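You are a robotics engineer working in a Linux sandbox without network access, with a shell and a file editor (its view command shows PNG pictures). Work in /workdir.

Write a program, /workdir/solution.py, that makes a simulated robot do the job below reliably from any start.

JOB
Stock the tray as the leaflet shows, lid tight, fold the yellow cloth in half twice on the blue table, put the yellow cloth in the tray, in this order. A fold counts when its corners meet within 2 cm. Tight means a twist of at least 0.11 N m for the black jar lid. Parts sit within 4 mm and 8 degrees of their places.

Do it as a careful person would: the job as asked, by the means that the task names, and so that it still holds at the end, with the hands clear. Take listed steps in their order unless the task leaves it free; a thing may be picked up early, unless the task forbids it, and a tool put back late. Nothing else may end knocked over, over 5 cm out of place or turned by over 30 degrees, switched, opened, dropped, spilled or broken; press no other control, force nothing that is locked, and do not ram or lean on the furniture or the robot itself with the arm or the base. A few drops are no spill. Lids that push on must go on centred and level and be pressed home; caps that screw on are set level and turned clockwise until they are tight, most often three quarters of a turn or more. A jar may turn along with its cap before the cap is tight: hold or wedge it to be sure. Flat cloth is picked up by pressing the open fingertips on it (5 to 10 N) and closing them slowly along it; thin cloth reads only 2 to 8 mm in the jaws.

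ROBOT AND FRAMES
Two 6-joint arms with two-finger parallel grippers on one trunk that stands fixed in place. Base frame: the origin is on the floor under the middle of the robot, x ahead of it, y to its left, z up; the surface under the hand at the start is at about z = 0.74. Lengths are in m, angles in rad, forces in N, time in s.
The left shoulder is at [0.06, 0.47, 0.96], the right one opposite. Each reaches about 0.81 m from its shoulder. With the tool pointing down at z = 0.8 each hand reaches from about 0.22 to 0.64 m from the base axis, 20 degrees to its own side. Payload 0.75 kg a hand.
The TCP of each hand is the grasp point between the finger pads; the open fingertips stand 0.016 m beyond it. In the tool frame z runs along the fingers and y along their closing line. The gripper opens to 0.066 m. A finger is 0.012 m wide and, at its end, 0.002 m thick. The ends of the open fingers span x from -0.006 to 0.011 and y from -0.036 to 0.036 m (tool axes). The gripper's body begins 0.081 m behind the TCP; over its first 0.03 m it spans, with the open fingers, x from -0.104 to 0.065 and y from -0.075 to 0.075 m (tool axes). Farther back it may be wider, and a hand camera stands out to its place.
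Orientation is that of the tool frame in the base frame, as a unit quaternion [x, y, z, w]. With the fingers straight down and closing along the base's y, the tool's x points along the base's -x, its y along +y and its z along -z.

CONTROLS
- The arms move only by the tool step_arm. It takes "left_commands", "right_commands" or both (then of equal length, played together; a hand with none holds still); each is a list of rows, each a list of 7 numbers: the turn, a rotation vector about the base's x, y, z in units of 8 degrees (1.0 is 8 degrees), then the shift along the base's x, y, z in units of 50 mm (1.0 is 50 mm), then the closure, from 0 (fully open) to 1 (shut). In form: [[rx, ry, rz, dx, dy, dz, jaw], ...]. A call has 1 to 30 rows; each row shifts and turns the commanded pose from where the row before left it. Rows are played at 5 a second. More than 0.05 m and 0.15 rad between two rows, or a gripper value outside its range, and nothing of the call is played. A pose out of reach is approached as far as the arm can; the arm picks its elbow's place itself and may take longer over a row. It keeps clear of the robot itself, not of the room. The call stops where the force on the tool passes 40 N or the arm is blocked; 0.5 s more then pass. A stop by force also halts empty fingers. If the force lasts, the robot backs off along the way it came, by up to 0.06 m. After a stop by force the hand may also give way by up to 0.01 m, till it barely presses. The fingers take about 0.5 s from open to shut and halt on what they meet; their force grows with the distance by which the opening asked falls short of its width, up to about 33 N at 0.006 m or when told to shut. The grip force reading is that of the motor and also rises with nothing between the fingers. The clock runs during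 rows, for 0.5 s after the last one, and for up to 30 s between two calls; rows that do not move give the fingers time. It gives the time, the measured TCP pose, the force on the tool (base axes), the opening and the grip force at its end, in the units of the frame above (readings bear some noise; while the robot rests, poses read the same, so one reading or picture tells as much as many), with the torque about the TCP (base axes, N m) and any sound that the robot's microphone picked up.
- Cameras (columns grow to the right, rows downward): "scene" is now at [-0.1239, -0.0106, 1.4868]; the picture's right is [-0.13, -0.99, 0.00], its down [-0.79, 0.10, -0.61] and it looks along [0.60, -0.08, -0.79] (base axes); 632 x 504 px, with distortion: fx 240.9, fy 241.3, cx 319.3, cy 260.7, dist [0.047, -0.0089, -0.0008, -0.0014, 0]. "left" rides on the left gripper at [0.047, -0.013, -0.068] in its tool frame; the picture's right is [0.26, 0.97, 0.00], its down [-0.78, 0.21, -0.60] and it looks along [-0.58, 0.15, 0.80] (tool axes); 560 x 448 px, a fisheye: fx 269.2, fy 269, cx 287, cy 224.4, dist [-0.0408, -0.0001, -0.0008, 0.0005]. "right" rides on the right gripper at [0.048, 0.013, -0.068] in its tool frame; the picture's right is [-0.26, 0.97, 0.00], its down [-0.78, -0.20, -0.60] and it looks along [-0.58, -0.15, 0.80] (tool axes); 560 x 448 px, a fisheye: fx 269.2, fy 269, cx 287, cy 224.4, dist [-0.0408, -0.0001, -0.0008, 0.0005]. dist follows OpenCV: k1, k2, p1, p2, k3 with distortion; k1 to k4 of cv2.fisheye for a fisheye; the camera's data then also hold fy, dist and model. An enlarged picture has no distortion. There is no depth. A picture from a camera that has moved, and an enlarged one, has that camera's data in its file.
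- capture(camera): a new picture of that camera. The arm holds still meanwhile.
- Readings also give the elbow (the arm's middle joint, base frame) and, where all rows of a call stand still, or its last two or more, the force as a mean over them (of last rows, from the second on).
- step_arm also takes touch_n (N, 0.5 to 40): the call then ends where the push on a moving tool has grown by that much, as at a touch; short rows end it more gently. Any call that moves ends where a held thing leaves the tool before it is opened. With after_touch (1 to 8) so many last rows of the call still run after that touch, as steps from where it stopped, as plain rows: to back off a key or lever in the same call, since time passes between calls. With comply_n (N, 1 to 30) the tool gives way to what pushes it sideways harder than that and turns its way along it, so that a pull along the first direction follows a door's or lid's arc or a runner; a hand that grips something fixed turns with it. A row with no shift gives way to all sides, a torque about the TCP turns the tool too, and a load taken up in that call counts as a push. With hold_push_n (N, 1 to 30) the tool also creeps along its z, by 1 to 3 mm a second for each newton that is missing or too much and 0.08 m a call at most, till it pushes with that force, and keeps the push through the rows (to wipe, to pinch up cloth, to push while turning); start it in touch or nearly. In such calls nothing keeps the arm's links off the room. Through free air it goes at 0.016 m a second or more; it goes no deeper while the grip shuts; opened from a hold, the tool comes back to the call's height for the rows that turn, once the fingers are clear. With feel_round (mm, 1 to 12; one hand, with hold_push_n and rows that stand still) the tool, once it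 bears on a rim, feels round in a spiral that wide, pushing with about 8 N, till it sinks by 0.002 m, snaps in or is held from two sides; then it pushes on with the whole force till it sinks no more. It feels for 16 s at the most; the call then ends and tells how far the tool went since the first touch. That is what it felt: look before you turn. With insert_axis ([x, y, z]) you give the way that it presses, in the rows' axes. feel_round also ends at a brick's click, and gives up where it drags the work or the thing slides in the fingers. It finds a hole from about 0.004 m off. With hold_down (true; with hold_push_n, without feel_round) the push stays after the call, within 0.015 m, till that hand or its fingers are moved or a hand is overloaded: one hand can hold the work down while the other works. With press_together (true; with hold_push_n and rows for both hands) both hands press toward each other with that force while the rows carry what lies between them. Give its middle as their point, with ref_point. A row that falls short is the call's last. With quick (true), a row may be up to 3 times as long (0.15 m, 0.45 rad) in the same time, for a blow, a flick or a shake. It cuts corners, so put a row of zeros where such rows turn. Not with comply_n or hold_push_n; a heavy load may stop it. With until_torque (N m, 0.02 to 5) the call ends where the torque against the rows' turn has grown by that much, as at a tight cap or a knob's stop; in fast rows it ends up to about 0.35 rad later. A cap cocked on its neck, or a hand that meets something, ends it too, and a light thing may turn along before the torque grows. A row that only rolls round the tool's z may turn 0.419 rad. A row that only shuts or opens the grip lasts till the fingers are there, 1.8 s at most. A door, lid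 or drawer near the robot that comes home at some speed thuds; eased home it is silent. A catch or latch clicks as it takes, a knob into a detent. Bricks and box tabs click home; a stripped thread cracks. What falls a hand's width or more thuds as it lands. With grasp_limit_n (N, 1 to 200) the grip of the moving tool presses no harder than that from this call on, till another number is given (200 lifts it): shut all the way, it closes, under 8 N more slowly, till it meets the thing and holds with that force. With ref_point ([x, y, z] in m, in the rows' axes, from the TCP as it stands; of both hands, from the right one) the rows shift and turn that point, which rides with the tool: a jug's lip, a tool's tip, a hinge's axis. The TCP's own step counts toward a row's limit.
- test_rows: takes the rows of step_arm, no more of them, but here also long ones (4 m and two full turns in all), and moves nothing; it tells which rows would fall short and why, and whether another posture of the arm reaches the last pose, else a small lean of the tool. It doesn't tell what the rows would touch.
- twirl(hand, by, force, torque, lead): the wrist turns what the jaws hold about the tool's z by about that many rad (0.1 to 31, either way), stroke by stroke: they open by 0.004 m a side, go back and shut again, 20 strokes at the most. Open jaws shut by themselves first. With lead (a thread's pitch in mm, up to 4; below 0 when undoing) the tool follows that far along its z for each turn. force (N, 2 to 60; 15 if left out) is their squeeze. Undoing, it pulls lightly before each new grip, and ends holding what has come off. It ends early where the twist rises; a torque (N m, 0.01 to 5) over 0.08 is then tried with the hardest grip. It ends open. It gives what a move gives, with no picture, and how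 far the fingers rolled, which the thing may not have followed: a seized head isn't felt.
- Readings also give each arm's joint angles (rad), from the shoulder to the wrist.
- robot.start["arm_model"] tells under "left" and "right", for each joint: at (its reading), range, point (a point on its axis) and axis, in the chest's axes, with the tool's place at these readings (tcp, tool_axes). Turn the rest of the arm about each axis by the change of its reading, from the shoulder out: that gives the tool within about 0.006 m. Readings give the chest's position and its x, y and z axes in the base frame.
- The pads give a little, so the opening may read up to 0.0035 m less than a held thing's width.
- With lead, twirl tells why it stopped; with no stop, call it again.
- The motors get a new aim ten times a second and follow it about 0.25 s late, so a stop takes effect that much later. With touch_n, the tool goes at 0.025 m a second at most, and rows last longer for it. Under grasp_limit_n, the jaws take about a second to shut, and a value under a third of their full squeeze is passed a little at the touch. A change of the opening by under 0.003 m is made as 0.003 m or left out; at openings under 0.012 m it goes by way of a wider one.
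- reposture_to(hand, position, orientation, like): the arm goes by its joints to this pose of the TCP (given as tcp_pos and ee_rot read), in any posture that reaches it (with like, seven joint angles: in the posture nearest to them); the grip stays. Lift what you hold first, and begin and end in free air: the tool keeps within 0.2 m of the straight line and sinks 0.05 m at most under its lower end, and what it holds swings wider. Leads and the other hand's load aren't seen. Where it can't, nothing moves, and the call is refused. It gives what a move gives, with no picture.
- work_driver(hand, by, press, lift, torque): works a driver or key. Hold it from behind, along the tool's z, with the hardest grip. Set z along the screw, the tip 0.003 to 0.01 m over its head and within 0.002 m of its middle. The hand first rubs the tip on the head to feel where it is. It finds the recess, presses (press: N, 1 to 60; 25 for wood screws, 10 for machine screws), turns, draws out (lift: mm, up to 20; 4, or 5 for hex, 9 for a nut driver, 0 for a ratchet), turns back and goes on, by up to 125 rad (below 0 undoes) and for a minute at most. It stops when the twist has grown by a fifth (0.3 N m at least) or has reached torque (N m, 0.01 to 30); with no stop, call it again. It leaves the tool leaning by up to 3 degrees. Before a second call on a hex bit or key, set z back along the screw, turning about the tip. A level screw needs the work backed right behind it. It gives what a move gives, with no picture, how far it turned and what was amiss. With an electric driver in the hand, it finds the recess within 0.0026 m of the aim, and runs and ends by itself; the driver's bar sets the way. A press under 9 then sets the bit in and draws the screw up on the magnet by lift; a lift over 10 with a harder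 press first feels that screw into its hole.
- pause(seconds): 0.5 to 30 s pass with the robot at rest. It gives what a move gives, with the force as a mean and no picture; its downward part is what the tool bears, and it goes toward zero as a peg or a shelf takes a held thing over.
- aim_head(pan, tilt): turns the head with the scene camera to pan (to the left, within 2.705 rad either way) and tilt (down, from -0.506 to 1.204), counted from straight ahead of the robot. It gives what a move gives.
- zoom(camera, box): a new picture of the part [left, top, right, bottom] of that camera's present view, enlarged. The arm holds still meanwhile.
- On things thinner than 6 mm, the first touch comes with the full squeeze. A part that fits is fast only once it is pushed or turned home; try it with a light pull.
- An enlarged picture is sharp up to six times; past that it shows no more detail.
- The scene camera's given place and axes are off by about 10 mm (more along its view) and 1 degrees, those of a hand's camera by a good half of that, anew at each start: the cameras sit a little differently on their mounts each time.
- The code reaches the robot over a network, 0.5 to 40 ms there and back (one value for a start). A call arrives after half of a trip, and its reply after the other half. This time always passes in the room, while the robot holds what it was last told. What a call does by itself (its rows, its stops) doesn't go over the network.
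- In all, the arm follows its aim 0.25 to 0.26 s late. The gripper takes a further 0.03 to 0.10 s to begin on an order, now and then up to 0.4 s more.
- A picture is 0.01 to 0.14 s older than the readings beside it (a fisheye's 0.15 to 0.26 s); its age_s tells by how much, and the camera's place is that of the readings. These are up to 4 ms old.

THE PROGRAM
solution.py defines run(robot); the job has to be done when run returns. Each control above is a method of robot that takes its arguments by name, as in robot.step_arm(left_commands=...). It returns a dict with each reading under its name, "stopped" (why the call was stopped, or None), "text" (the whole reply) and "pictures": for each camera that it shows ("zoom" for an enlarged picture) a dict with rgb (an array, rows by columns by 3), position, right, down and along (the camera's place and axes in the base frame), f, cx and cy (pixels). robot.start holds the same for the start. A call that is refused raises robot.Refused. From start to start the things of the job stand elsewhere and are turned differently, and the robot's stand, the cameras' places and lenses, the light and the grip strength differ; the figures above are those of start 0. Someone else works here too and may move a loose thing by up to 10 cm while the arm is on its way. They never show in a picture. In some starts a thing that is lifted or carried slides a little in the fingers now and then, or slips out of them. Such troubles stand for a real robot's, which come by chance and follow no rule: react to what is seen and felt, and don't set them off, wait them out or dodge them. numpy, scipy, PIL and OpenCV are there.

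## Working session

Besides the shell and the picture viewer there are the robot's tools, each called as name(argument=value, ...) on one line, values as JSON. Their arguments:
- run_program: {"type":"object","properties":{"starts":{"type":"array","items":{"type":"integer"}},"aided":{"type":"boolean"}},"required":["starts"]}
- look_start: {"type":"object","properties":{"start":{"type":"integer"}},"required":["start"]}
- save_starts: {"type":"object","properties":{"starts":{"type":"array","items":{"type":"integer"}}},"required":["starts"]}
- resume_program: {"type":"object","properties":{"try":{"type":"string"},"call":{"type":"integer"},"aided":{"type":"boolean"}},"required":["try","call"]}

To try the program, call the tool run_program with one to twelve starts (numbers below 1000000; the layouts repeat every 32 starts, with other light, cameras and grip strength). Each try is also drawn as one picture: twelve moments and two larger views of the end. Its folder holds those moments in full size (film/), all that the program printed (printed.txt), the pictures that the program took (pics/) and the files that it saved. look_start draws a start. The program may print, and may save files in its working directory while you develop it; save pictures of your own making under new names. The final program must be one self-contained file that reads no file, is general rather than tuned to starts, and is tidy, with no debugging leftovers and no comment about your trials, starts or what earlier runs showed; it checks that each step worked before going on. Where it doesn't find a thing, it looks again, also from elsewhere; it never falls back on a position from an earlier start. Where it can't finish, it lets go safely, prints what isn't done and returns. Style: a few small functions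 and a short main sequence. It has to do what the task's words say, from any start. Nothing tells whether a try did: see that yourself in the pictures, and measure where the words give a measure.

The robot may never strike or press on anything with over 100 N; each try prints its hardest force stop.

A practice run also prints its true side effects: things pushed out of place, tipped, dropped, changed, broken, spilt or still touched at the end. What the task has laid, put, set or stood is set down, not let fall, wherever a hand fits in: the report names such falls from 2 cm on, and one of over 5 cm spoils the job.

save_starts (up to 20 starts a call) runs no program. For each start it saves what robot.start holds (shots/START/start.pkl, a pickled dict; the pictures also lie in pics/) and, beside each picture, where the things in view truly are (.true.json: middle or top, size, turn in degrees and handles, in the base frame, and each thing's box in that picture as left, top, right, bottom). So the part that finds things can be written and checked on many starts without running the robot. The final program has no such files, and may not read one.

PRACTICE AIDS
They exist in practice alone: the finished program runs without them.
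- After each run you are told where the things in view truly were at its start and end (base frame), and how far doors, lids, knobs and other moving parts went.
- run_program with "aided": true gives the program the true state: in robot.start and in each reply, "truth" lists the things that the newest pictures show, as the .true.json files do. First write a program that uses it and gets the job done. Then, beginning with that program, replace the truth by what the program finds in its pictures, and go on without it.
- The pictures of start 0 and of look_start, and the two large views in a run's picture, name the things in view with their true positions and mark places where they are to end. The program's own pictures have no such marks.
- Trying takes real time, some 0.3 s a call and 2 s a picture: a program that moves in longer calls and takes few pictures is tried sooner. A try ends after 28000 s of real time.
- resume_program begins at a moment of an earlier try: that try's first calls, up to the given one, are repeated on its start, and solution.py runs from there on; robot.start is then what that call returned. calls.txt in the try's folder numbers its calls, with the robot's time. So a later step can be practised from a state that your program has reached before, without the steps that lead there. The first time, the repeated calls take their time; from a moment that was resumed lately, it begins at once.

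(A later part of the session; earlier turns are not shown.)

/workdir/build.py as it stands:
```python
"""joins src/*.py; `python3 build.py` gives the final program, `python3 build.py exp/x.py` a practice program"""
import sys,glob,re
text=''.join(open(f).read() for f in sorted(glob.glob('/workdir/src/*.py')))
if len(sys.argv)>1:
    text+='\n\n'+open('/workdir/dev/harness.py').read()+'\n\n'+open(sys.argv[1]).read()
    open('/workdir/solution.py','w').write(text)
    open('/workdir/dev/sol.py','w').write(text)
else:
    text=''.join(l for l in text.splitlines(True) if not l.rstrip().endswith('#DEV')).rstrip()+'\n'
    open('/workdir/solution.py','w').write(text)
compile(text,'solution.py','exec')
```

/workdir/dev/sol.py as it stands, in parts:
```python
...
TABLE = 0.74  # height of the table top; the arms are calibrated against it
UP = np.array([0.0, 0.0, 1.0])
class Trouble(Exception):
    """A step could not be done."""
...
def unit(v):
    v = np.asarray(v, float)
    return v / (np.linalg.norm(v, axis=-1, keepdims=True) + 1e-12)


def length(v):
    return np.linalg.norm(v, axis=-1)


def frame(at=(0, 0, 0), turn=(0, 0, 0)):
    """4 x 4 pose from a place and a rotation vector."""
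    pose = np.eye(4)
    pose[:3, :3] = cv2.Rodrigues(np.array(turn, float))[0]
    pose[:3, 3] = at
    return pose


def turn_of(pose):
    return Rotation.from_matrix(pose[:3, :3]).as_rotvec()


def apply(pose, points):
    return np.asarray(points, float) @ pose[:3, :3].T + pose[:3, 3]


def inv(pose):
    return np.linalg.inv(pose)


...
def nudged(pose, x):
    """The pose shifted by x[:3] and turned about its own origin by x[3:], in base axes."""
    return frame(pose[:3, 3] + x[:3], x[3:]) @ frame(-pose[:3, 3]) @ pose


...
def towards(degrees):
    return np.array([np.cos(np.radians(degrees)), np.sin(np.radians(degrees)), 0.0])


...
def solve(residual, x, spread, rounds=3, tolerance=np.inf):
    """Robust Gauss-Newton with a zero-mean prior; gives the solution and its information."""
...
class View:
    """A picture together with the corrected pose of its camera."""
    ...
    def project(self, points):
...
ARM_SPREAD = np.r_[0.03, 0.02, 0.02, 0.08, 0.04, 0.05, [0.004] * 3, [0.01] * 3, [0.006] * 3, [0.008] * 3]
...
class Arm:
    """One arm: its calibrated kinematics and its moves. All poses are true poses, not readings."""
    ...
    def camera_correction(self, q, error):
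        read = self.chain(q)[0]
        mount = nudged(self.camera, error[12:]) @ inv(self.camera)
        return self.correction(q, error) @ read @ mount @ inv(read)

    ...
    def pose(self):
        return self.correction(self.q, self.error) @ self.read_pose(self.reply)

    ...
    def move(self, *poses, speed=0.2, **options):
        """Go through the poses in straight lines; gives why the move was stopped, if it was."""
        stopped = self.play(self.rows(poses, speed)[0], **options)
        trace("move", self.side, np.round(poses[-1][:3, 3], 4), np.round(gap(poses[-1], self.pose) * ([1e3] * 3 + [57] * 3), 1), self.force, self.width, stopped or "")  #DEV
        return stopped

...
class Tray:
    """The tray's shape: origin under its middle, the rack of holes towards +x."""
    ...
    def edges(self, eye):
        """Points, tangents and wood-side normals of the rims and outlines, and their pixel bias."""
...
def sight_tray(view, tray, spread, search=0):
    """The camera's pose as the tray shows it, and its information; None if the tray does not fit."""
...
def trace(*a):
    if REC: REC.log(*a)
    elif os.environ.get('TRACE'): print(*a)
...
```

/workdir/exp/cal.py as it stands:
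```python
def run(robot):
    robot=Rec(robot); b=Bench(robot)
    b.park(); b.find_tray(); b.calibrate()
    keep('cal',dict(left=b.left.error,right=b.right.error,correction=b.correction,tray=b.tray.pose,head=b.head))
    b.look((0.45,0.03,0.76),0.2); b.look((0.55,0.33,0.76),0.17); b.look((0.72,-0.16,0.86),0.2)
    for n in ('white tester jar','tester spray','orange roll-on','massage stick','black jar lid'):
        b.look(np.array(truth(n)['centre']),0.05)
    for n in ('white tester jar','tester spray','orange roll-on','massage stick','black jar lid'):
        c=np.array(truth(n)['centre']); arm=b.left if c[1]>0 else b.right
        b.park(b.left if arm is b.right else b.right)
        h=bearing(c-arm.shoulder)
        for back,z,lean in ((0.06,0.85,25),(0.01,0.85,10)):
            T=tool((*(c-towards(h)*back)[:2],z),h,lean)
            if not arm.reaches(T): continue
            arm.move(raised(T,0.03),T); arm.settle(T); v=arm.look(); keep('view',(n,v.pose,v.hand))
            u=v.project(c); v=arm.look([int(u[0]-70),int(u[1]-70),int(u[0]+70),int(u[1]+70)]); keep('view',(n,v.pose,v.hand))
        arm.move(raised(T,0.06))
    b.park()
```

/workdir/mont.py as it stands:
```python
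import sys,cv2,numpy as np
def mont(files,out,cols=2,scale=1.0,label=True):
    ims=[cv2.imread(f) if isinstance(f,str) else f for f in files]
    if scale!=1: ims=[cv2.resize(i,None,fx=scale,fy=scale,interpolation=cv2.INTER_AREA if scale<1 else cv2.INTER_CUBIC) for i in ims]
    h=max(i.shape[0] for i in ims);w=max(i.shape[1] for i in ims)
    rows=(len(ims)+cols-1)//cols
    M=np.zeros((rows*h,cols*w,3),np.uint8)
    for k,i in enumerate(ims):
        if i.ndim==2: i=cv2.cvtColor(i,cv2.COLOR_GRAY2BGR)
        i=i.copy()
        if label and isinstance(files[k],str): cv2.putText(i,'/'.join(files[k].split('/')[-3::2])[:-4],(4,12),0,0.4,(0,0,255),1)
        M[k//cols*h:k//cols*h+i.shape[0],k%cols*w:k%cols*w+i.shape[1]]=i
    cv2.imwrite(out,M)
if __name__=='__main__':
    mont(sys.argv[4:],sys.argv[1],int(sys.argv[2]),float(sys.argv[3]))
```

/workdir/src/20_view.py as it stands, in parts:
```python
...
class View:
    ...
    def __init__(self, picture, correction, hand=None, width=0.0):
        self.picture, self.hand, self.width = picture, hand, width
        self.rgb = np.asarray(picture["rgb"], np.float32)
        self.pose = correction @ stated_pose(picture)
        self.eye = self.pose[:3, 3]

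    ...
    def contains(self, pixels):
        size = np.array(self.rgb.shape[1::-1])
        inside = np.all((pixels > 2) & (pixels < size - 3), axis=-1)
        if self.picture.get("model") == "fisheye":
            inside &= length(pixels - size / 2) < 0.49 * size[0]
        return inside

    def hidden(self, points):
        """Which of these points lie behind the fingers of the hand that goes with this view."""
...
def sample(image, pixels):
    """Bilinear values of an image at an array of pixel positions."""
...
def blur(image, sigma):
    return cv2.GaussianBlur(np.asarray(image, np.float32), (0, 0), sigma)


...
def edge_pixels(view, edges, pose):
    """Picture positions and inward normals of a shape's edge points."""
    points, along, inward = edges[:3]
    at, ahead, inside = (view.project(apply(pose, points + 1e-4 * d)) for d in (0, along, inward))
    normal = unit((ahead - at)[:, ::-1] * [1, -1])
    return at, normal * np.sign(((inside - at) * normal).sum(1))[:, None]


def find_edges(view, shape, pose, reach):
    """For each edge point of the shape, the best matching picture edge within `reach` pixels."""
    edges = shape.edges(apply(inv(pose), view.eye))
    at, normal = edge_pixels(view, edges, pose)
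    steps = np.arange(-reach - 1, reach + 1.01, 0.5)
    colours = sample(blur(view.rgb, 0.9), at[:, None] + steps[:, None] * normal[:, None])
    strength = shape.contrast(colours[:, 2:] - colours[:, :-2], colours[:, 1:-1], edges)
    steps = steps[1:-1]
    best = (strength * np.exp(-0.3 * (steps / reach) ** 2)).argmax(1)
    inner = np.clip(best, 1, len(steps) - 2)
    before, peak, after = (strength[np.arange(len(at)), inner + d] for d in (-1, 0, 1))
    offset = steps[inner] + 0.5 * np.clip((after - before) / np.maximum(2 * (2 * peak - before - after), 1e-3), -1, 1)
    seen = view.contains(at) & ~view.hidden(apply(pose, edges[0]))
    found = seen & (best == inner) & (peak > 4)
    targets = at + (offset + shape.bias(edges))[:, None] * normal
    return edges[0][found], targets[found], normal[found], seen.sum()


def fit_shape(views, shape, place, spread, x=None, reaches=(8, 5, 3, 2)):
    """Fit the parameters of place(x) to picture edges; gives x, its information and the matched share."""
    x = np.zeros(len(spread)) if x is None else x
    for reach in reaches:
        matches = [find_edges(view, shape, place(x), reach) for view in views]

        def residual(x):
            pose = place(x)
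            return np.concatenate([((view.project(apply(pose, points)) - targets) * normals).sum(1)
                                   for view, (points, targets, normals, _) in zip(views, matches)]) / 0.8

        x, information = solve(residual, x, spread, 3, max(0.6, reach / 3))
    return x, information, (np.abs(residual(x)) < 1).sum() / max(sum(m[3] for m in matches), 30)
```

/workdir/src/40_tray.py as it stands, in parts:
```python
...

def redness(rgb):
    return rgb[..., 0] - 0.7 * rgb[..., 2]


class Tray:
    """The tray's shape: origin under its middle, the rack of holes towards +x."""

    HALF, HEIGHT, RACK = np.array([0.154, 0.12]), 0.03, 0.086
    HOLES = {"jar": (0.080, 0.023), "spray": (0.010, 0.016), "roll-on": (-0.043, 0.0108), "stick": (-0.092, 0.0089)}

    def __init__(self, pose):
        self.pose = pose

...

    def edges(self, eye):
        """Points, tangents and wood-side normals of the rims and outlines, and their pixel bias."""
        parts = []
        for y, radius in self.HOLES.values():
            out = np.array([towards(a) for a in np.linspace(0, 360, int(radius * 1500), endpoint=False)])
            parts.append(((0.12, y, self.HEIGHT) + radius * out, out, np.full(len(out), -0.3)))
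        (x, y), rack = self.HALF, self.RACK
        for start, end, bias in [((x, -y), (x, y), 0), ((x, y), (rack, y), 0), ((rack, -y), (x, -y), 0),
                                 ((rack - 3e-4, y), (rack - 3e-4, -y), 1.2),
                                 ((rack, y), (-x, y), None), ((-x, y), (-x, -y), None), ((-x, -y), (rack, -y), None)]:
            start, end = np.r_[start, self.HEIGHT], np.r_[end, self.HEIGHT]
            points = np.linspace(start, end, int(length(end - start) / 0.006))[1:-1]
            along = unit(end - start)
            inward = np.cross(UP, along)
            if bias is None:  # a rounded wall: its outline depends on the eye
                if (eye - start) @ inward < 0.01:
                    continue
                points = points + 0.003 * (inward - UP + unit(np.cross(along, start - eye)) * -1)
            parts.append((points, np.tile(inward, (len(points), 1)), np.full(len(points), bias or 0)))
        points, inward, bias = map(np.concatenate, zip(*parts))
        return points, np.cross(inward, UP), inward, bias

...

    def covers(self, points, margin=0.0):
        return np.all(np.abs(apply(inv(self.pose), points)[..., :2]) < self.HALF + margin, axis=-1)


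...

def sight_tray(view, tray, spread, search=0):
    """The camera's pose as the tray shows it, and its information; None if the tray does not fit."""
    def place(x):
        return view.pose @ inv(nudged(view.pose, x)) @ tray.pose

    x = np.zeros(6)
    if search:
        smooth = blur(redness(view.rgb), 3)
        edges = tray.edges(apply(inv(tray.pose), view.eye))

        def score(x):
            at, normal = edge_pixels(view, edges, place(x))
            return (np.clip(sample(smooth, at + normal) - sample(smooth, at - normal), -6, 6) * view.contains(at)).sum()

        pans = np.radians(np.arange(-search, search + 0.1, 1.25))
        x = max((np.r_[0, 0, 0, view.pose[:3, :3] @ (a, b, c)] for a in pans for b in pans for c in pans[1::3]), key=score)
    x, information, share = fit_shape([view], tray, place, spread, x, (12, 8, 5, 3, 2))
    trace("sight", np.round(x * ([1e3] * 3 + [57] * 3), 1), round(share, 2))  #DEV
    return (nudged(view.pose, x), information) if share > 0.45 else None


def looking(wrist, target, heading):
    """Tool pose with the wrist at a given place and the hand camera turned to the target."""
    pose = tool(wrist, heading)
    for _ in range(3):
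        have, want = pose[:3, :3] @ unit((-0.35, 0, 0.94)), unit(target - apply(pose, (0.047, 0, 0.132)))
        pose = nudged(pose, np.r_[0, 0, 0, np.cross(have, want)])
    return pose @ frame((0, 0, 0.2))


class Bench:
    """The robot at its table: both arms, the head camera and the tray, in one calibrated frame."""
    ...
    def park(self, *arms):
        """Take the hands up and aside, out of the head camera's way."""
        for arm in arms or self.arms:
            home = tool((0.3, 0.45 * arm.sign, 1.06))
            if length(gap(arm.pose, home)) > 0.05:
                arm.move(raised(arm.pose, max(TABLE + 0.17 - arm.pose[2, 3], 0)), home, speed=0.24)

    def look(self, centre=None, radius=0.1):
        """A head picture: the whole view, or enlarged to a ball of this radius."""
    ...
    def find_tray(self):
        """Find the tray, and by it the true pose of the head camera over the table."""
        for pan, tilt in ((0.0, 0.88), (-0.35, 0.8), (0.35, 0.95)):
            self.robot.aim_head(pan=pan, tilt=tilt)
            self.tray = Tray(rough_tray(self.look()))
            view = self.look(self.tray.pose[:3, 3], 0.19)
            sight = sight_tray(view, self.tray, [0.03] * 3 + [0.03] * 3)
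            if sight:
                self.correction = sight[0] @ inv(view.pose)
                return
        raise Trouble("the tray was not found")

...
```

View /tmp/m.png

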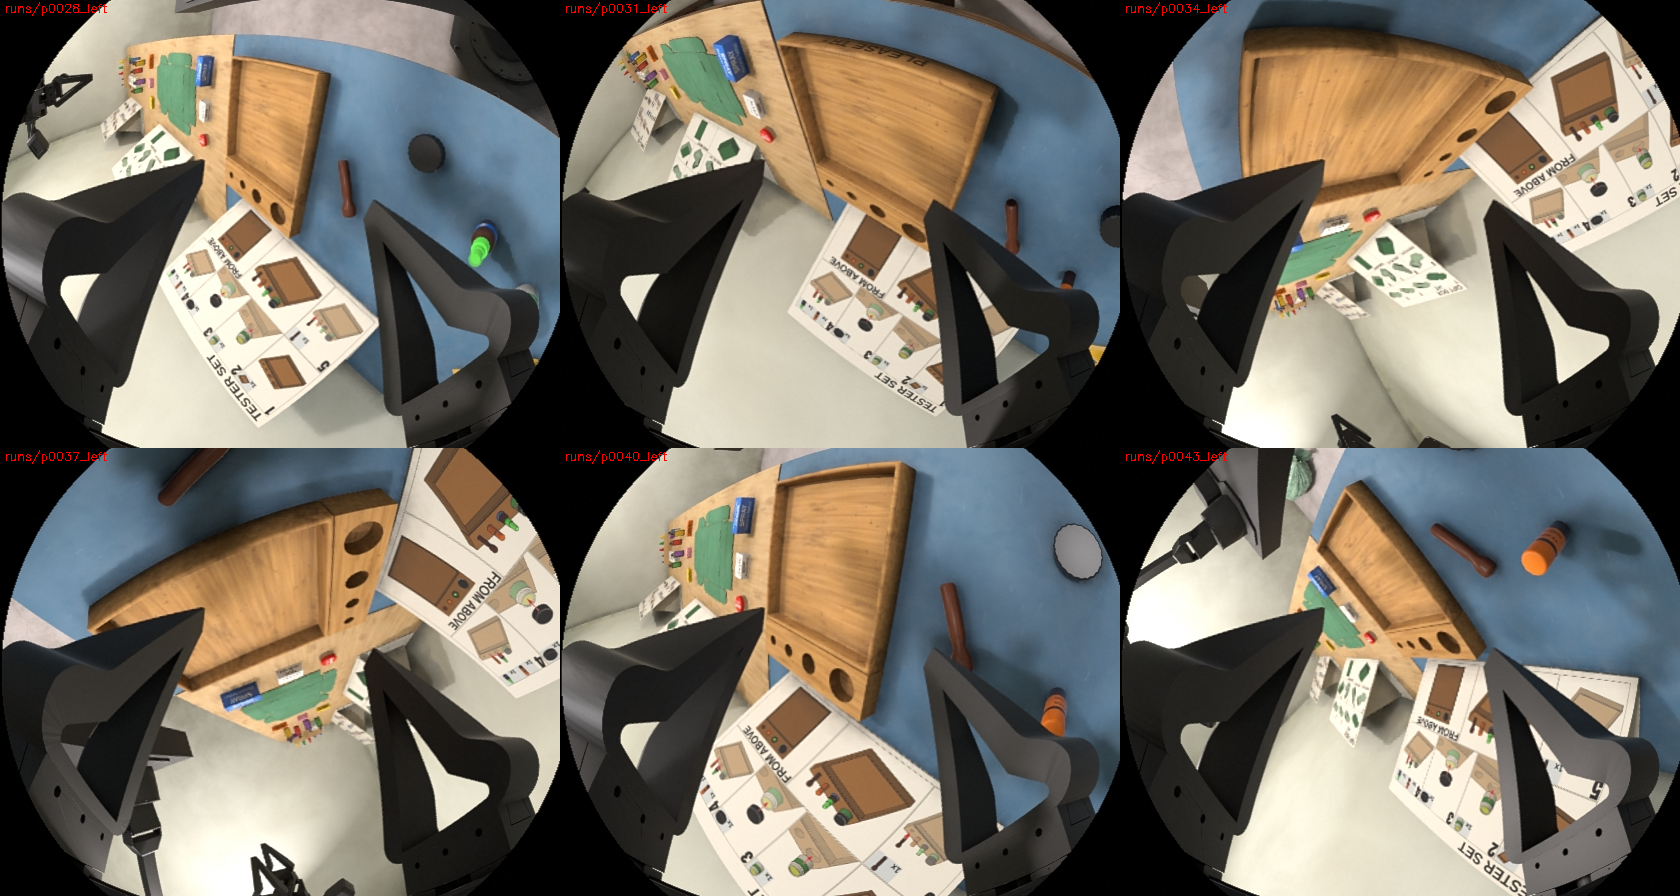

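```bash
cd /workdir && cat > dev/replay.py <<'E'
import sys; sys.path.insert(0,'/workdir/dev')
import numpy as np, pickle, cv2, glob, os
import sol
from sol import *
def load(run):
    out=[]
    with open(f'{run}/log.pkl','rb') as f:
        while True:
            try: out.append(pickle.load(f))
            except EOFError: return out
def withpics(run,entry):
    n,name,kw,r=entry; r=dict(r); r['pictures']={k:dict(v,rgb=cv2.imread(f'{run}/p{n:04d}_{k}.png')[...,::-1].copy()) for k,v in r['pictures'].items()}
    return r
class Replay:
    """gives back the logged replies in order, whatever is asked"""
    class Refused(Exception): pass
    def __init__(s,run):
        s.run=run; s.log=load(run); s.start=withpics(run,s.log[0]); s.n=0
    def __getattr__(s,name):
        def call(**kw):
            while True:
                s.n+=1
                if s.log[s.n][1]==name or name=='step_arm': break
            if s.log[s.n][1]!=name: s.n-=1; return s.last
            r=withpics(s.run,s.log[s.n])
            if name=='step_arm':
                while s.log[s.n+1][1]=='step_arm' and False: s.n+=1
                s.last=r
            return r
        return call
def truths(log):
    t={}
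    for n,name,kw,r in log:
        for x in r.get('truth') or []: t[x['name']]=x
    return t
def dots(view,pts,col=(255,0,0),scale=2,img=None):
    if img is None: img=cv2.resize(np.uint8(view.rgb),None,fx=scale,fy=scale,interpolation=cv2.INTER_CUBIC)
    for u in (view.project(pts).reshape(-1,2)+0.5)*scale-0.5:
        if abs(u).max()<1e4: cv2.circle(img,(int(u[0]*16),int(u[1]*16)),16,col,-1,cv2.LINE_AA,4)
    return img
def save(name,*imgs,cols=None):
    cols=cols or len(imgs); h=max(i.shape[0] for i in imgs); w=max(i.shape[1] for i in imgs); rows=-(-len(imgs)//cols)
    out=np.zeros((h*rows,w*cols,3),np.uint8)
    for k,i in enumerate(imgs):
        i=np.uint8(np.clip(i,0,255)); i=i if i.ndim==3 else np.dstack([i]*3)
        out[k//cols*h:k//cols*h+i.shape[0],k%cols*w:k%cols*w+i.shape[1]]=i
    cv2.imwrite(name,out[...,::-1])
def hand_views(run,side,arm,upto=10**9):
    log=load(run); out=[]; last=log[0][3]
    for e in log[1:]:
        if e[0]>upto: break
        if e[1]=='step_arm': last=e[3]
        if e[1] in('capture','zoom') and e[2]['camera']==side:
            arm.reply=last; p=list(withpics(run,e)['pictures'].values())[0]
            v=View(p,arm.camera_correction(arm.q,arm.error),arm.pose,arm.width); v.q=arm.q; v.n=e[0]; out.append(v)
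    return out
E
cat > /tmp/a.py <<'E'
import sys; sys.path.insert(0,'/workdir/dev')
from replay import *
for s in (1,8,12):
    run=f'runs/009_start{s}'; log=load(run); t=truths(log); print([ (k,v.get('centre'),v.get('top'),v.get('yaw')) for k,v in t.items() if 'tray' in k])
run='runs/009_start1'
rb=Replay(run); arm=Arm(rb,'left'); tray=Tray(frame((0.45,-0.282,TABLE)))
ims=[]
for v in hand_views(run,'left',arm,44):
    e=tray.edges(apply(inv(tray.pose),v.eye)); im=dots(v,apply(tray.pose,e[0]),scale=1)
    s=sight_tray(v,tray,[0.02]*3+[0.1]*3,8.75)
    if s: v.pose=s[0]; v.eye=v.pose[:3,3]; dots(v,apply(tray.pose,e[0]),(0,255,0),1,im)
    ims.append(im)
save('/tmp/m.png',*ims,cols=3)
E
TRACE=1 python3 /tmp/a.py
```

```text
[('tray', None, [0.416, -0.282, 0.746], -90.0), ('wooden tray', [0.45, -0.282, 0.755], None, -90.0), ('tray leaflet', [0.729, -0.145, 0.873], None, -92.0)]
[('tray', None, [0.466, -0.232, 0.746], -90.0), ('wooden tray', [0.5, -0.232, 0.755], None, -90.0), ('tray leaflet', [0.794, -0.162, 0.873], None, -89.0)]
[('tray', None, [0.416, -0.282, 0.746], -90.0), ('wooden tray', [0.45, -0.282, 0.755], None, -90.0), ('tray leaflet', [0.721, -0.185, 0.873], None, -89.0)]
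sight [ 86.9  -5.7 -98.6  -6.5  -1.7  -6.8] 0.39
sight [53.2 33.3  8.2 -3.8  6.  -2.6] 0.66
sight [-3.   2.7  2.6 -2.1  1.9  3.2] 0.76
sight [ -1.6   1.8 -13.4  -1.9   0.    1.6] 0.73
sight [26.8 -5.5  3.3 -2.7  9.6  2.9] 0.42
sight [ 31.6 -20.1   3.   -0.9   9.5   1.9] 0.56
```

View /tmp/m.png

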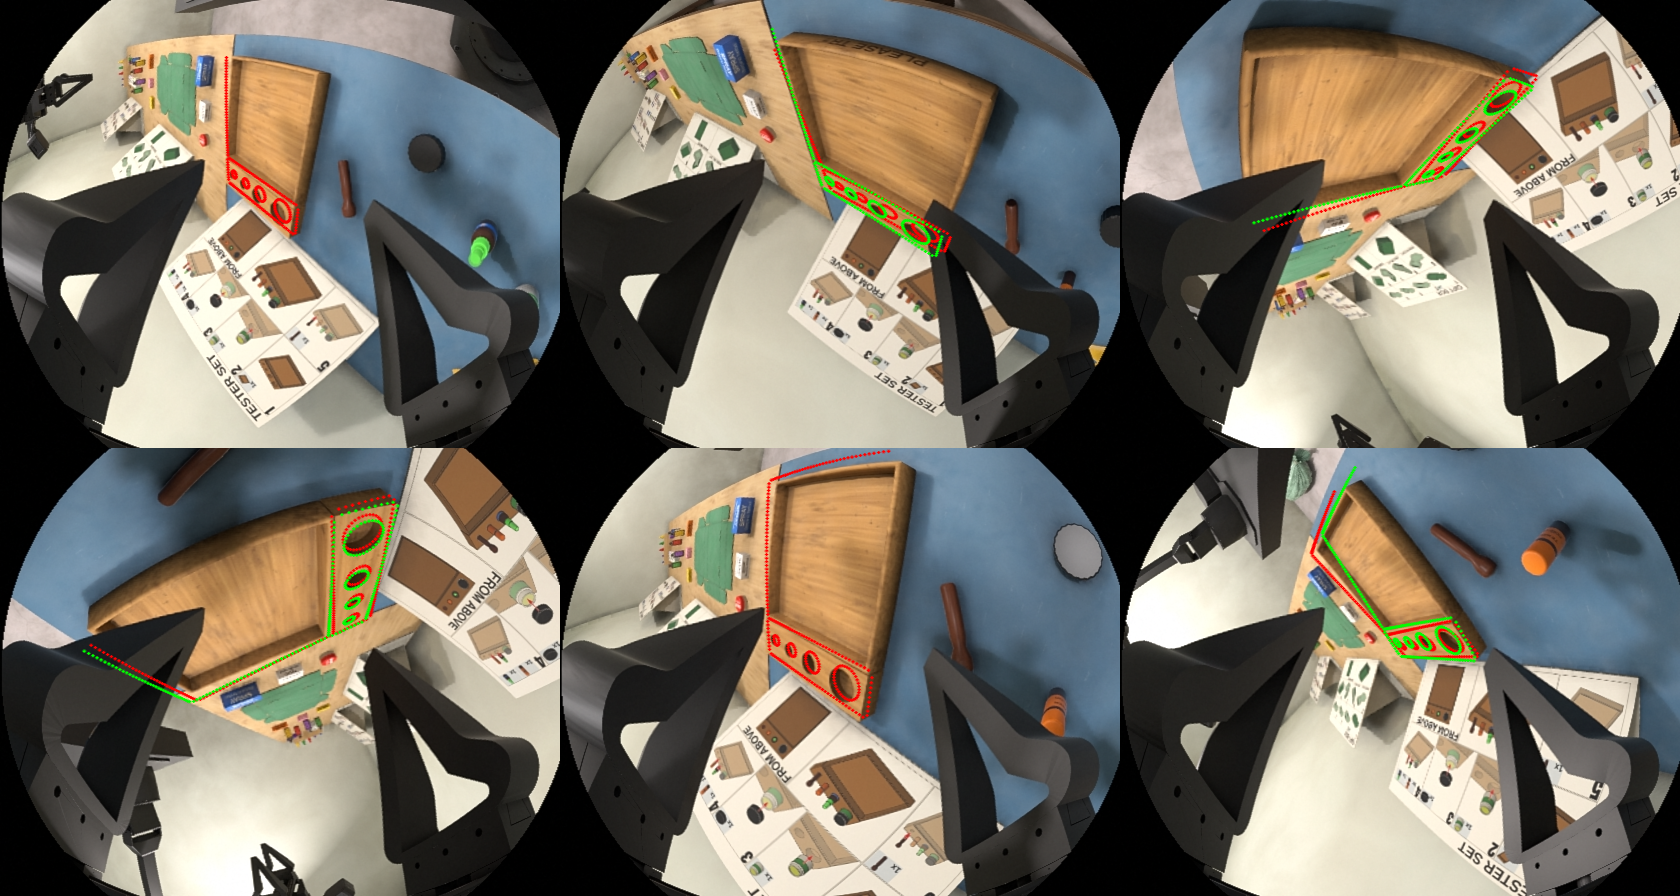

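```bash
cd /workdir && python3 - <<'E'
import cv2, numpy as np
a=cv2.imread('runs/009_start1/p0037_left.png')[20:260,60:420]
b=cv2.imread('runs/009_start1/p0040_left.png')[0:290,190:390]
a=cv2.resize(a,None,fx=3,fy=3,interpolation=cv2.INTER_CUBIC); b=cv2.resize(b,None,fx=3,fy=3,interpolation=cv2.INTER_CUBIC)
o=np.zeros((870,1680,3),np.uint8); o[:720,:1080]=a; o[:,1080:]=b
cv2.imwrite('/tmp/m.png',o)
E
```

```text
(no output)
```

View /tmp/m.png

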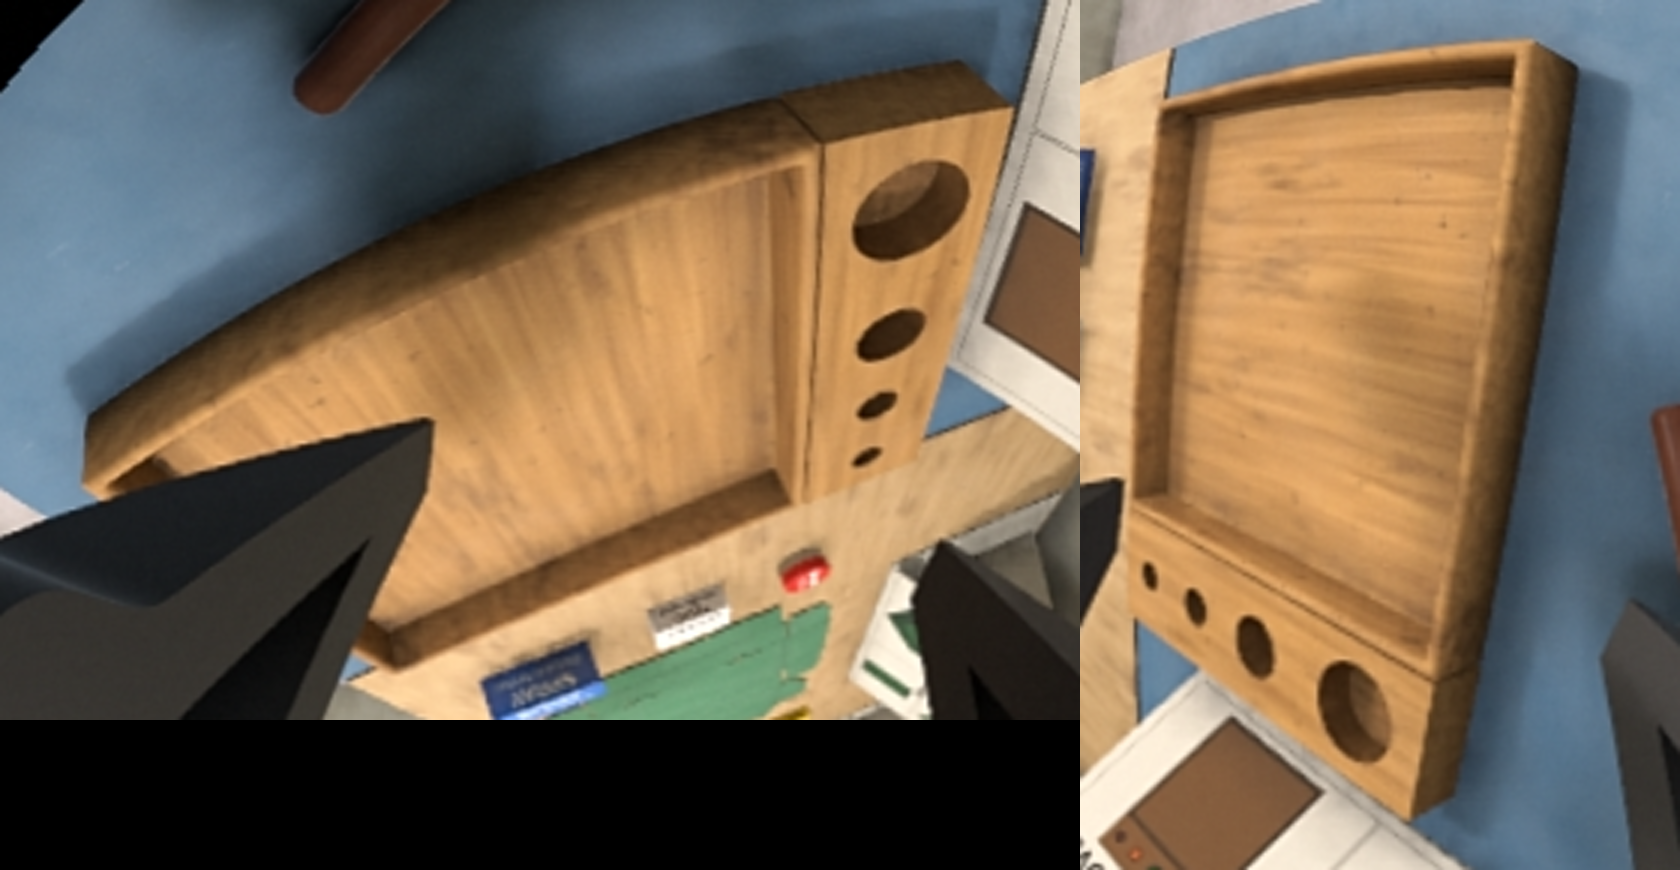

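```bash
cd /workdir && python3 - <<'E'
import re
p='src/20_view.py'; s=open(p).read()
i=s.index('def find_edges')
s=s[:i]+'''def find_edges(view, shape, pose, reach):
    """For each edge point of the shape, the best matching picture edge within `reach` pixels."""
    edges = shape.edges(apply(inv(pose), view.eye), reach)
    at, normal = edge_pixels(view, edges, pose)
    steps = np.arange(-reach - 1, reach + 1.01, 0.5)
    strength = shape.contrast(sample(view.smooth, at[:, None] + steps[:, None] * normal[:, None]), edges, reach)
    steps = steps[1:-1]
    best = (strength * np.exp(-0.3 * (steps / reach) ** 2)).argmax(1)
    inner = np.clip(best, 1, len(steps) - 2)
    before, peak, after = (strength[np.arange(len(at)), inner + d] for d in (-1, 0, 1))
    offset = steps[inner] + 0.5 * np.clip((after - before) / np.maximum(2 * (2 * peak - before - after), 1e-3), -1, 1)
    seen = view.contains(at) & ~view.hidden(apply(pose, edges[0]))
    found = seen & (best == inner) & (peak > 4)
    targets = at + (offset - edges[3])[:, None] * normal
    return edges[0][found], targets[found], normal[found], seen.sum()


def fit_shape(views, shape, place, spread, x=None, reaches=(8, 5, 3, 2)):
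    """Fit x so that the shape at the poses place(x), one for each view, lies on the pictures' edges.

    Gives x and, for each view, the share of the shape's visible edges that match.
    """
    x = np.zeros(len(spread)) if x is None else x
    for reach in reaches:
        matches = [find_edges(view, shape, pose, reach) for view, pose in zip(views, place(x))]

        def misses(x):
            return [((view.project(apply(pose, points)) - targets) * normals).sum(1)
                    for view, pose, (points, targets, normals, _) in zip(views, place(x), matches)]

        noise = max(1.0, reach / 2)
        x = solve(lambda x: np.concatenate(misses(x)) / noise, x, spread, 3, 0.5)[0]
    return x, np.array([(np.abs(miss) < 1).sum() / max(match[3], 30) for miss, match in zip(misses(x), matches)])


'''
s=s.replace('''        self.rgb = np.asarray(picture["rgb"], np.float32)
''','''        self.rgb = np.asarray(picture["rgb"], np.float32)
        self.smooth = blur(self.rgb, 0.9)
''')
open(p,'w').write(s)

p='src/40_tray.py'; s=open(p).read()
i=s.index('    def edges(self, eye)'); j=s.index('    def covers')
s=s[:i]+'''    def edges(self, eye, reach):
        """Points, tangents, wood-side normals and pixel bias of the outline and, for a close fit, the rims."""
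        parts, (x, y), rack = [], self.HALF, self.RACK

        def line(start, end, z, bias=0.0):
            points = np.linspace((*start, z), (*end, z), int(length(np.subtract(end, start)) / 0.006))[1:-1]
            inward = np.cross(UP, unit(points[-1] - points[0]))
            return points, np.tile(inward, (len(points), 1)), np.full(len(points), bias)

        corners = [(rack, -y), (x, -y), (x, y), (rack, y), (-x, y), (-x, -y), (rack, -y)]
        for i, ends in enumerate(zip(corners, corners[1:])):
            points, inward, bias = line(*ends, self.HEIGHT)
            ahead = (eye - points[0]) @ inward[0]
            if ahead < -0.01:
                parts.append((points * [1, 1, 0], -inward * 0 + UP, bias))
            if i < 3 and (ahead > 0 or reach < 9):
                parts.append((points, inward, bias))
            elif ahead > 0.01:  # a wall with a rounded top
                outward = unit(np.cross(np.cross(inward[0], UP), eye - points[0]))
                parts.append((points + 0.003 * (inward - UP + outward * np.sign(outward[2])), inward, bias))
        if reach < 9:
            parts.append(line((rack - 3e-4, y), (rack - 3e-4, -y), self.HEIGHT, 1.2))
            for centre, radius in self.HOLES.values():
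                out = np.array([towards(a) for a in np.linspace(0, 360, int(radius * 1500), endpoint=False)])
                parts.append(((0.12, centre, self.HEIGHT) + radius * out, out, np.full(len(out), -0.3)))
        points, inward, bias, along = (np.concatenate(a) for a in zip(*[
            (p, n, b, np.gradient(p, axis=0)) for p, n, b in parts]))
        return points, unit(along), inward, bias

    @staticmethod
    def contrast(colours, edges, reach):
        red, blue = colours[..., 0], colours[..., 2]
        wood = red - 0.7 * blue if reach < 9 else 100 * (red - blue) / (red + blue + 20)
        return wood[:, 2:] - wood[:, :-2]

'''+s[j:]
s=s.replace("-inward * 0 + UP","0 * inward + UP")
i=s.index('def sight_tray'); j=s.index('def looking')
s=s[:i]+s[j:]
i=s.index('def redness'); j=s.index('class Tray')
s=s[:i]+s[j:]
i=s.index('            sight = sight_tray(view, self.tray, [0.03]')
s=s[:i]+'''            x, share = fit_shape([view], self.tray, lambda x: [view.pose @ inv(nudged(view.pose, x)) @ self.tray.pose],
                                 [0.03] * 6, reaches=(24, 12, 8, 5, 3, 2))
            trace("head", np.round(x * ([1e3] * 3 + [57] * 3), 1), share)  #DEV
            if share[0] > 0.5:
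                self.correction = nudged(view.pose, x) @ inv(view.pose)
                return
        raise Trouble("the tray was not found")

    def calibrate(self):
        """Fit the arms' errors and the tray's place to hand pictures of the tray."""
        views, first = [], self.tray.pose
        for arm in self.arms:
            for wrist, heading in self.SIGHTS[arm.side]:
                arm.move(looking(wrist, apply(first, (0.03, 0, 0.02)), heading), speed=0.24)
                views.append((arm, arm.look()))
            self.park(arm)
        self.fit(views)

    def fit(self, views):
        first = self.tray.pose

        def parts(x):
            return {self.left: x[:18], self.right: x[18:36]}, nudged(first, np.r_[x[36:38], 0, 0, 0, x[38]])

        def place(x):
            errors, tray = parts(x)
            return [inv(arm.camera_correction(view.q, errors[arm])) @ tray for arm, view in views]

        x, shares = fit_shape([view for _, view in views], self.tray, place, np.r_[ARM_SPREAD, ARM_SPREAD, 0.02, 0.02, 0.03],
                              reaches=(45, 30, 20, 12, 8, 5, 3, 2))
        errors, self.tray.pose = parts(x)
        self.left.error, self.right.error = errors[self.left], errors[self.right]
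        self.correction = self.tray.pose @ inv(first) @ self.correction
        trace("calibrated", np.round(shares, 2), self.tray.pose[:3, 3], np.degrees(turn_of(self.tray.pose)))  #DEV
        for arm in self.arms: trace(arm.side, np.round(np.degrees(arm.error[:6]), 2), np.round(arm.error[6:] * 1000, 1))  #DEV
        if np.median(shares.reshape(2, -1), 1).min() < 0.55:
            raise Trouble("the hand cameras could not make out the tray")


'''
open(p,'w').write(s)
E
cat >> dev/replay.py <<'E'
def recal(run,upto=44):
    rb=Replay(run); b=Bench(rb)
    rb.n=[e[0] for e in rb.log if e[1]=='aim_head'][0]-1
    b.find_tray()
    views=[(a,v) for a in b.arms for v in hand_views(run,a.side,a,upto)[:6]]
    b.fit(views); b.views=views
    return b
E
python3 build.py exp/cal.py; cat > /tmp/a.py <<'E'
import sys,time; sys.path.insert(0,'/workdir/dev')
from replay import *
for s in (1,8,12):
    t=time.time(); b=recal(f'runs/009_start{s}',43); print(time.time()-t)
E
TRACE=1 python3 /tmp/a.py
```

```text
head [-3.1 35.1  2.   0.1 -0.7 -2.7] [0.9375]
calibrated [0.8  0.86 0.79 0.8  0.84 0.8  0.75 0.75 0.9  1.   0.93 0.99] [ 0.4476 -0.2863  0.74  ] [ 0.      0.     -0.1599]
left [ 0.13 -0.68 -0.53  0.28  1.12  3.02] [ 1.  -3.5 -3.6  5.6  7.6 -0.3  4.9 -0.9 -5.8 -2.5 -5.1 -1.4]
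right [ 1.09 -0.15 -0.4  -5.27  1.64  1.96] [-1.5  3.9 -1.3 -9.5  2.6  2.1 -1.4 -3.4  3.4  0.5 -0.4  1.1]
6.678377151489258
head [-30.1  10.8  14.7  -0.2  -0.5   0.2] [0.9803]
calibrated [0.65 0.81 0.79 0.82 0.88 0.84 0.82 0.81 0.92 1.   0.97 1.  ] [ 0.4972 -0.2313  0.74  ] [0.     0.     0.1858]
left [ 0.58 -0.49 -0.19 -2.84  1.99 -3.07] [ -0.1  -2.3  -2.6   2.6   7.5  -1.1  -1.4  -0.3  -1.9 -11.6   1.    1.4]
right [ 0.87  0.47  0.18 -3.23  0.63  1.81] [ -0.1   2.7  -0.3  -2.1 -10.5   1.7   2.4  -3.3   3.8  -6.8  -7.    1.1]
6.784105539321899
head [-1.  -0.  -5.2  0.7 -0.6 -0.6] [0.9375]
calibrated [0.75 0.69 0.79 0.93 0.89 0.82 0.66 0.82 0.85 1.   0.87 0.98] [ 0.4417 -0.2851  0.74  ] [ 0.      0.     -0.8792]
left [ 0.75 -0.2   0.27 -0.05 -0.97 -5.33] [-0.9  1.3 -3.5  1.6 -4.5 -1.5 -1.3  0.8  2.9 -2.  -9.2  2.3]
right [-1.17  0.51 -0.3   1.97  4.08 -1.95] [ 1.5 -1.1 -0.3  3.4 -6.1 -2.3  4.3  4.7 -8.2 -3.4 -8.6 -1.2]
6.43372654914856
```

```bash
cd /workdir && python3 mont.py /tmp/m.png 4 0.7 runs/009_start1/p00{48,49,50,51,52}_zoom.png runs/009_start1/p0{059,073,089,106,123,065,079}_zoom.png; python3 - <<'E'
import sys; sys.path.insert(0,'/workdir/dev')
from replay import *
t=truths(load('runs/009_start1'))
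for k,v in t.items(): print(k,{a:b for a,b in v.items() if a not in('name','box','boxes')})
E
```

```text
white tester jar {'centre': [0.428, 0.22, 0.766], 'size': [0.044, 0.044, 0.052], 'yaw': 163.0, 'tilt': 0, 'foot_top_z': [0.74, 0.792]}
tester spray {'centre': [0.39, 0.119, 0.779], 'size': [0.03, 0.03, 0.078], 'yaw': -48.0, 'tilt': 0, 'foot_top_z': [0.74, 0.817]}
orange roll-on {'centre': [0.472, 0.031, 0.775], 'size': [0.02, 0.02, 0.07], 'yaw': -25.0, 'tilt': 0, 'foot_top_z': [0.74, 0.81]}
massage stick {'centre': [0.454, -0.083, 0.749], 'size': [0.022, 0.022, 0.088], 'yaw': -62.0, 'tilt': 88, 'foot_top_z': [0.734, 0.765]}
black jar lid {'centre': [0.347, 0.009, 0.747], 'size': [0.046, 0.046, 0.015], 'yaw': 91.0, 'tilt': 0, 'foot_top_z': [0.74, 0.755]}
yellow cloth {'centre': [0.548, 0.353, 0.757], 'corners': [[0.487, 0.294, 0.76], [0.615, 0.229, 0.742], [0.657, 0.377, 0.745], [0.51, 0.438, 0.758]], 'top_z': 0.803, 'own_corners': [[0.504, 0.285, 0.741], [0.478, 0.408, 0.769], [0.589, 0.332, 0.768], [0.615, 0.229, 0.742]], 'lies_open': 0.28}
blue table {'top': [0.546, 0.018, 0.74], 'size': [0.915, 0.59], 'yaw': 90.0}
tray {'top': [0.416, -0.282, 0.746], 'size': [0.226, 0.226], 'yaw': -90.0}
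wooden tray {'centre': [0.45, -0.282, 0.755], 'size': [0.24, 0.308, 0.03], 'yaw': -90.0, 'tilt': 0, 'foot_top_z': [0.74, 0.77]}
red coupling {'centre': [0.516, 0.572, 0.748], 'size': [0.017, 0.017, 0.046], 'yaw': 90.0, 'tilt': 90, 'foot_top_z': [0.74, 0.757]}
blue coupling {'centre': [0.461, 0.672, 0.748], 'size': [0.017, 0.017, 0.046], 'yaw': 90.0, 'tilt': 90, 'foot_top_z': [0.74, 0.757]}
spray carton {'centre': [0.346, -0.56, 0.756], 'size': [0.082, 0.033, 0.033], 'yaw': -6.0, 'tilt': 0, 'foot_top_z': [0.74, 0.773]}
soap {'centre': [0.461, -0.56, 0.75], 'size': [0.055, 0.036, 0.02], 'yaw': -6.0, 'tilt': 0, 'foot_top_z': [0.74, 0.76]}
gift box inner wall {'centre': [0.446, -0.673, 0.741], 'handles': [[0.446, -0.657, 0.741]], 'moves': 'turns', 'axis': [1.0, 0.0, 0.0], 'pivot': [0.446, -0.697, 0.741], 'now': -0.0, 'shut_open': [90.0, 0.0]}
balm tin {'centre': [0.551, -0.565, 0.749], 'size': [0.037, 0.037, 0.018], 'yaw': -90.0, 'tilt': 0, 'foot_top_z': [0.74, 0.758]}
gift box right front ear {'centre': [0.326, -0.726, 0.741], 'handles': [[0.33, -0.703, 0.741]], 'moves': 'turns', 'axis': [1.0, 0.0, 0.0], 'pivot': [0.325, -0.755, 0.741], 'now': -0.0, 'shut_open': [90.0, 0.0]}
gift box wall top {'centre': [0.446, -0.7, 0.741], 'moves': 'turns', 'axis': [1.0, 0.0, 0.0], 'pivot': [0.446, -0.704, 0.741], 'now': -0.0, 'shut_open': [90.0, 0.0]}
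tray leaflet {'centre': [0.729, -0.145, 0.873], 'size': [0.42, 0.193, 0.265], 'yaw': -92.0, 'tilt': 0, 'foot_top_z': [0.74, 1.005]}
yellow plug {'centre': [0.624, 0.573, 0.746], 'size': [0.013, 0.013, 0.044], 'yaw': 90.0, 'tilt': 90, 'foot_top_z': [0.74, 0.753]}
```

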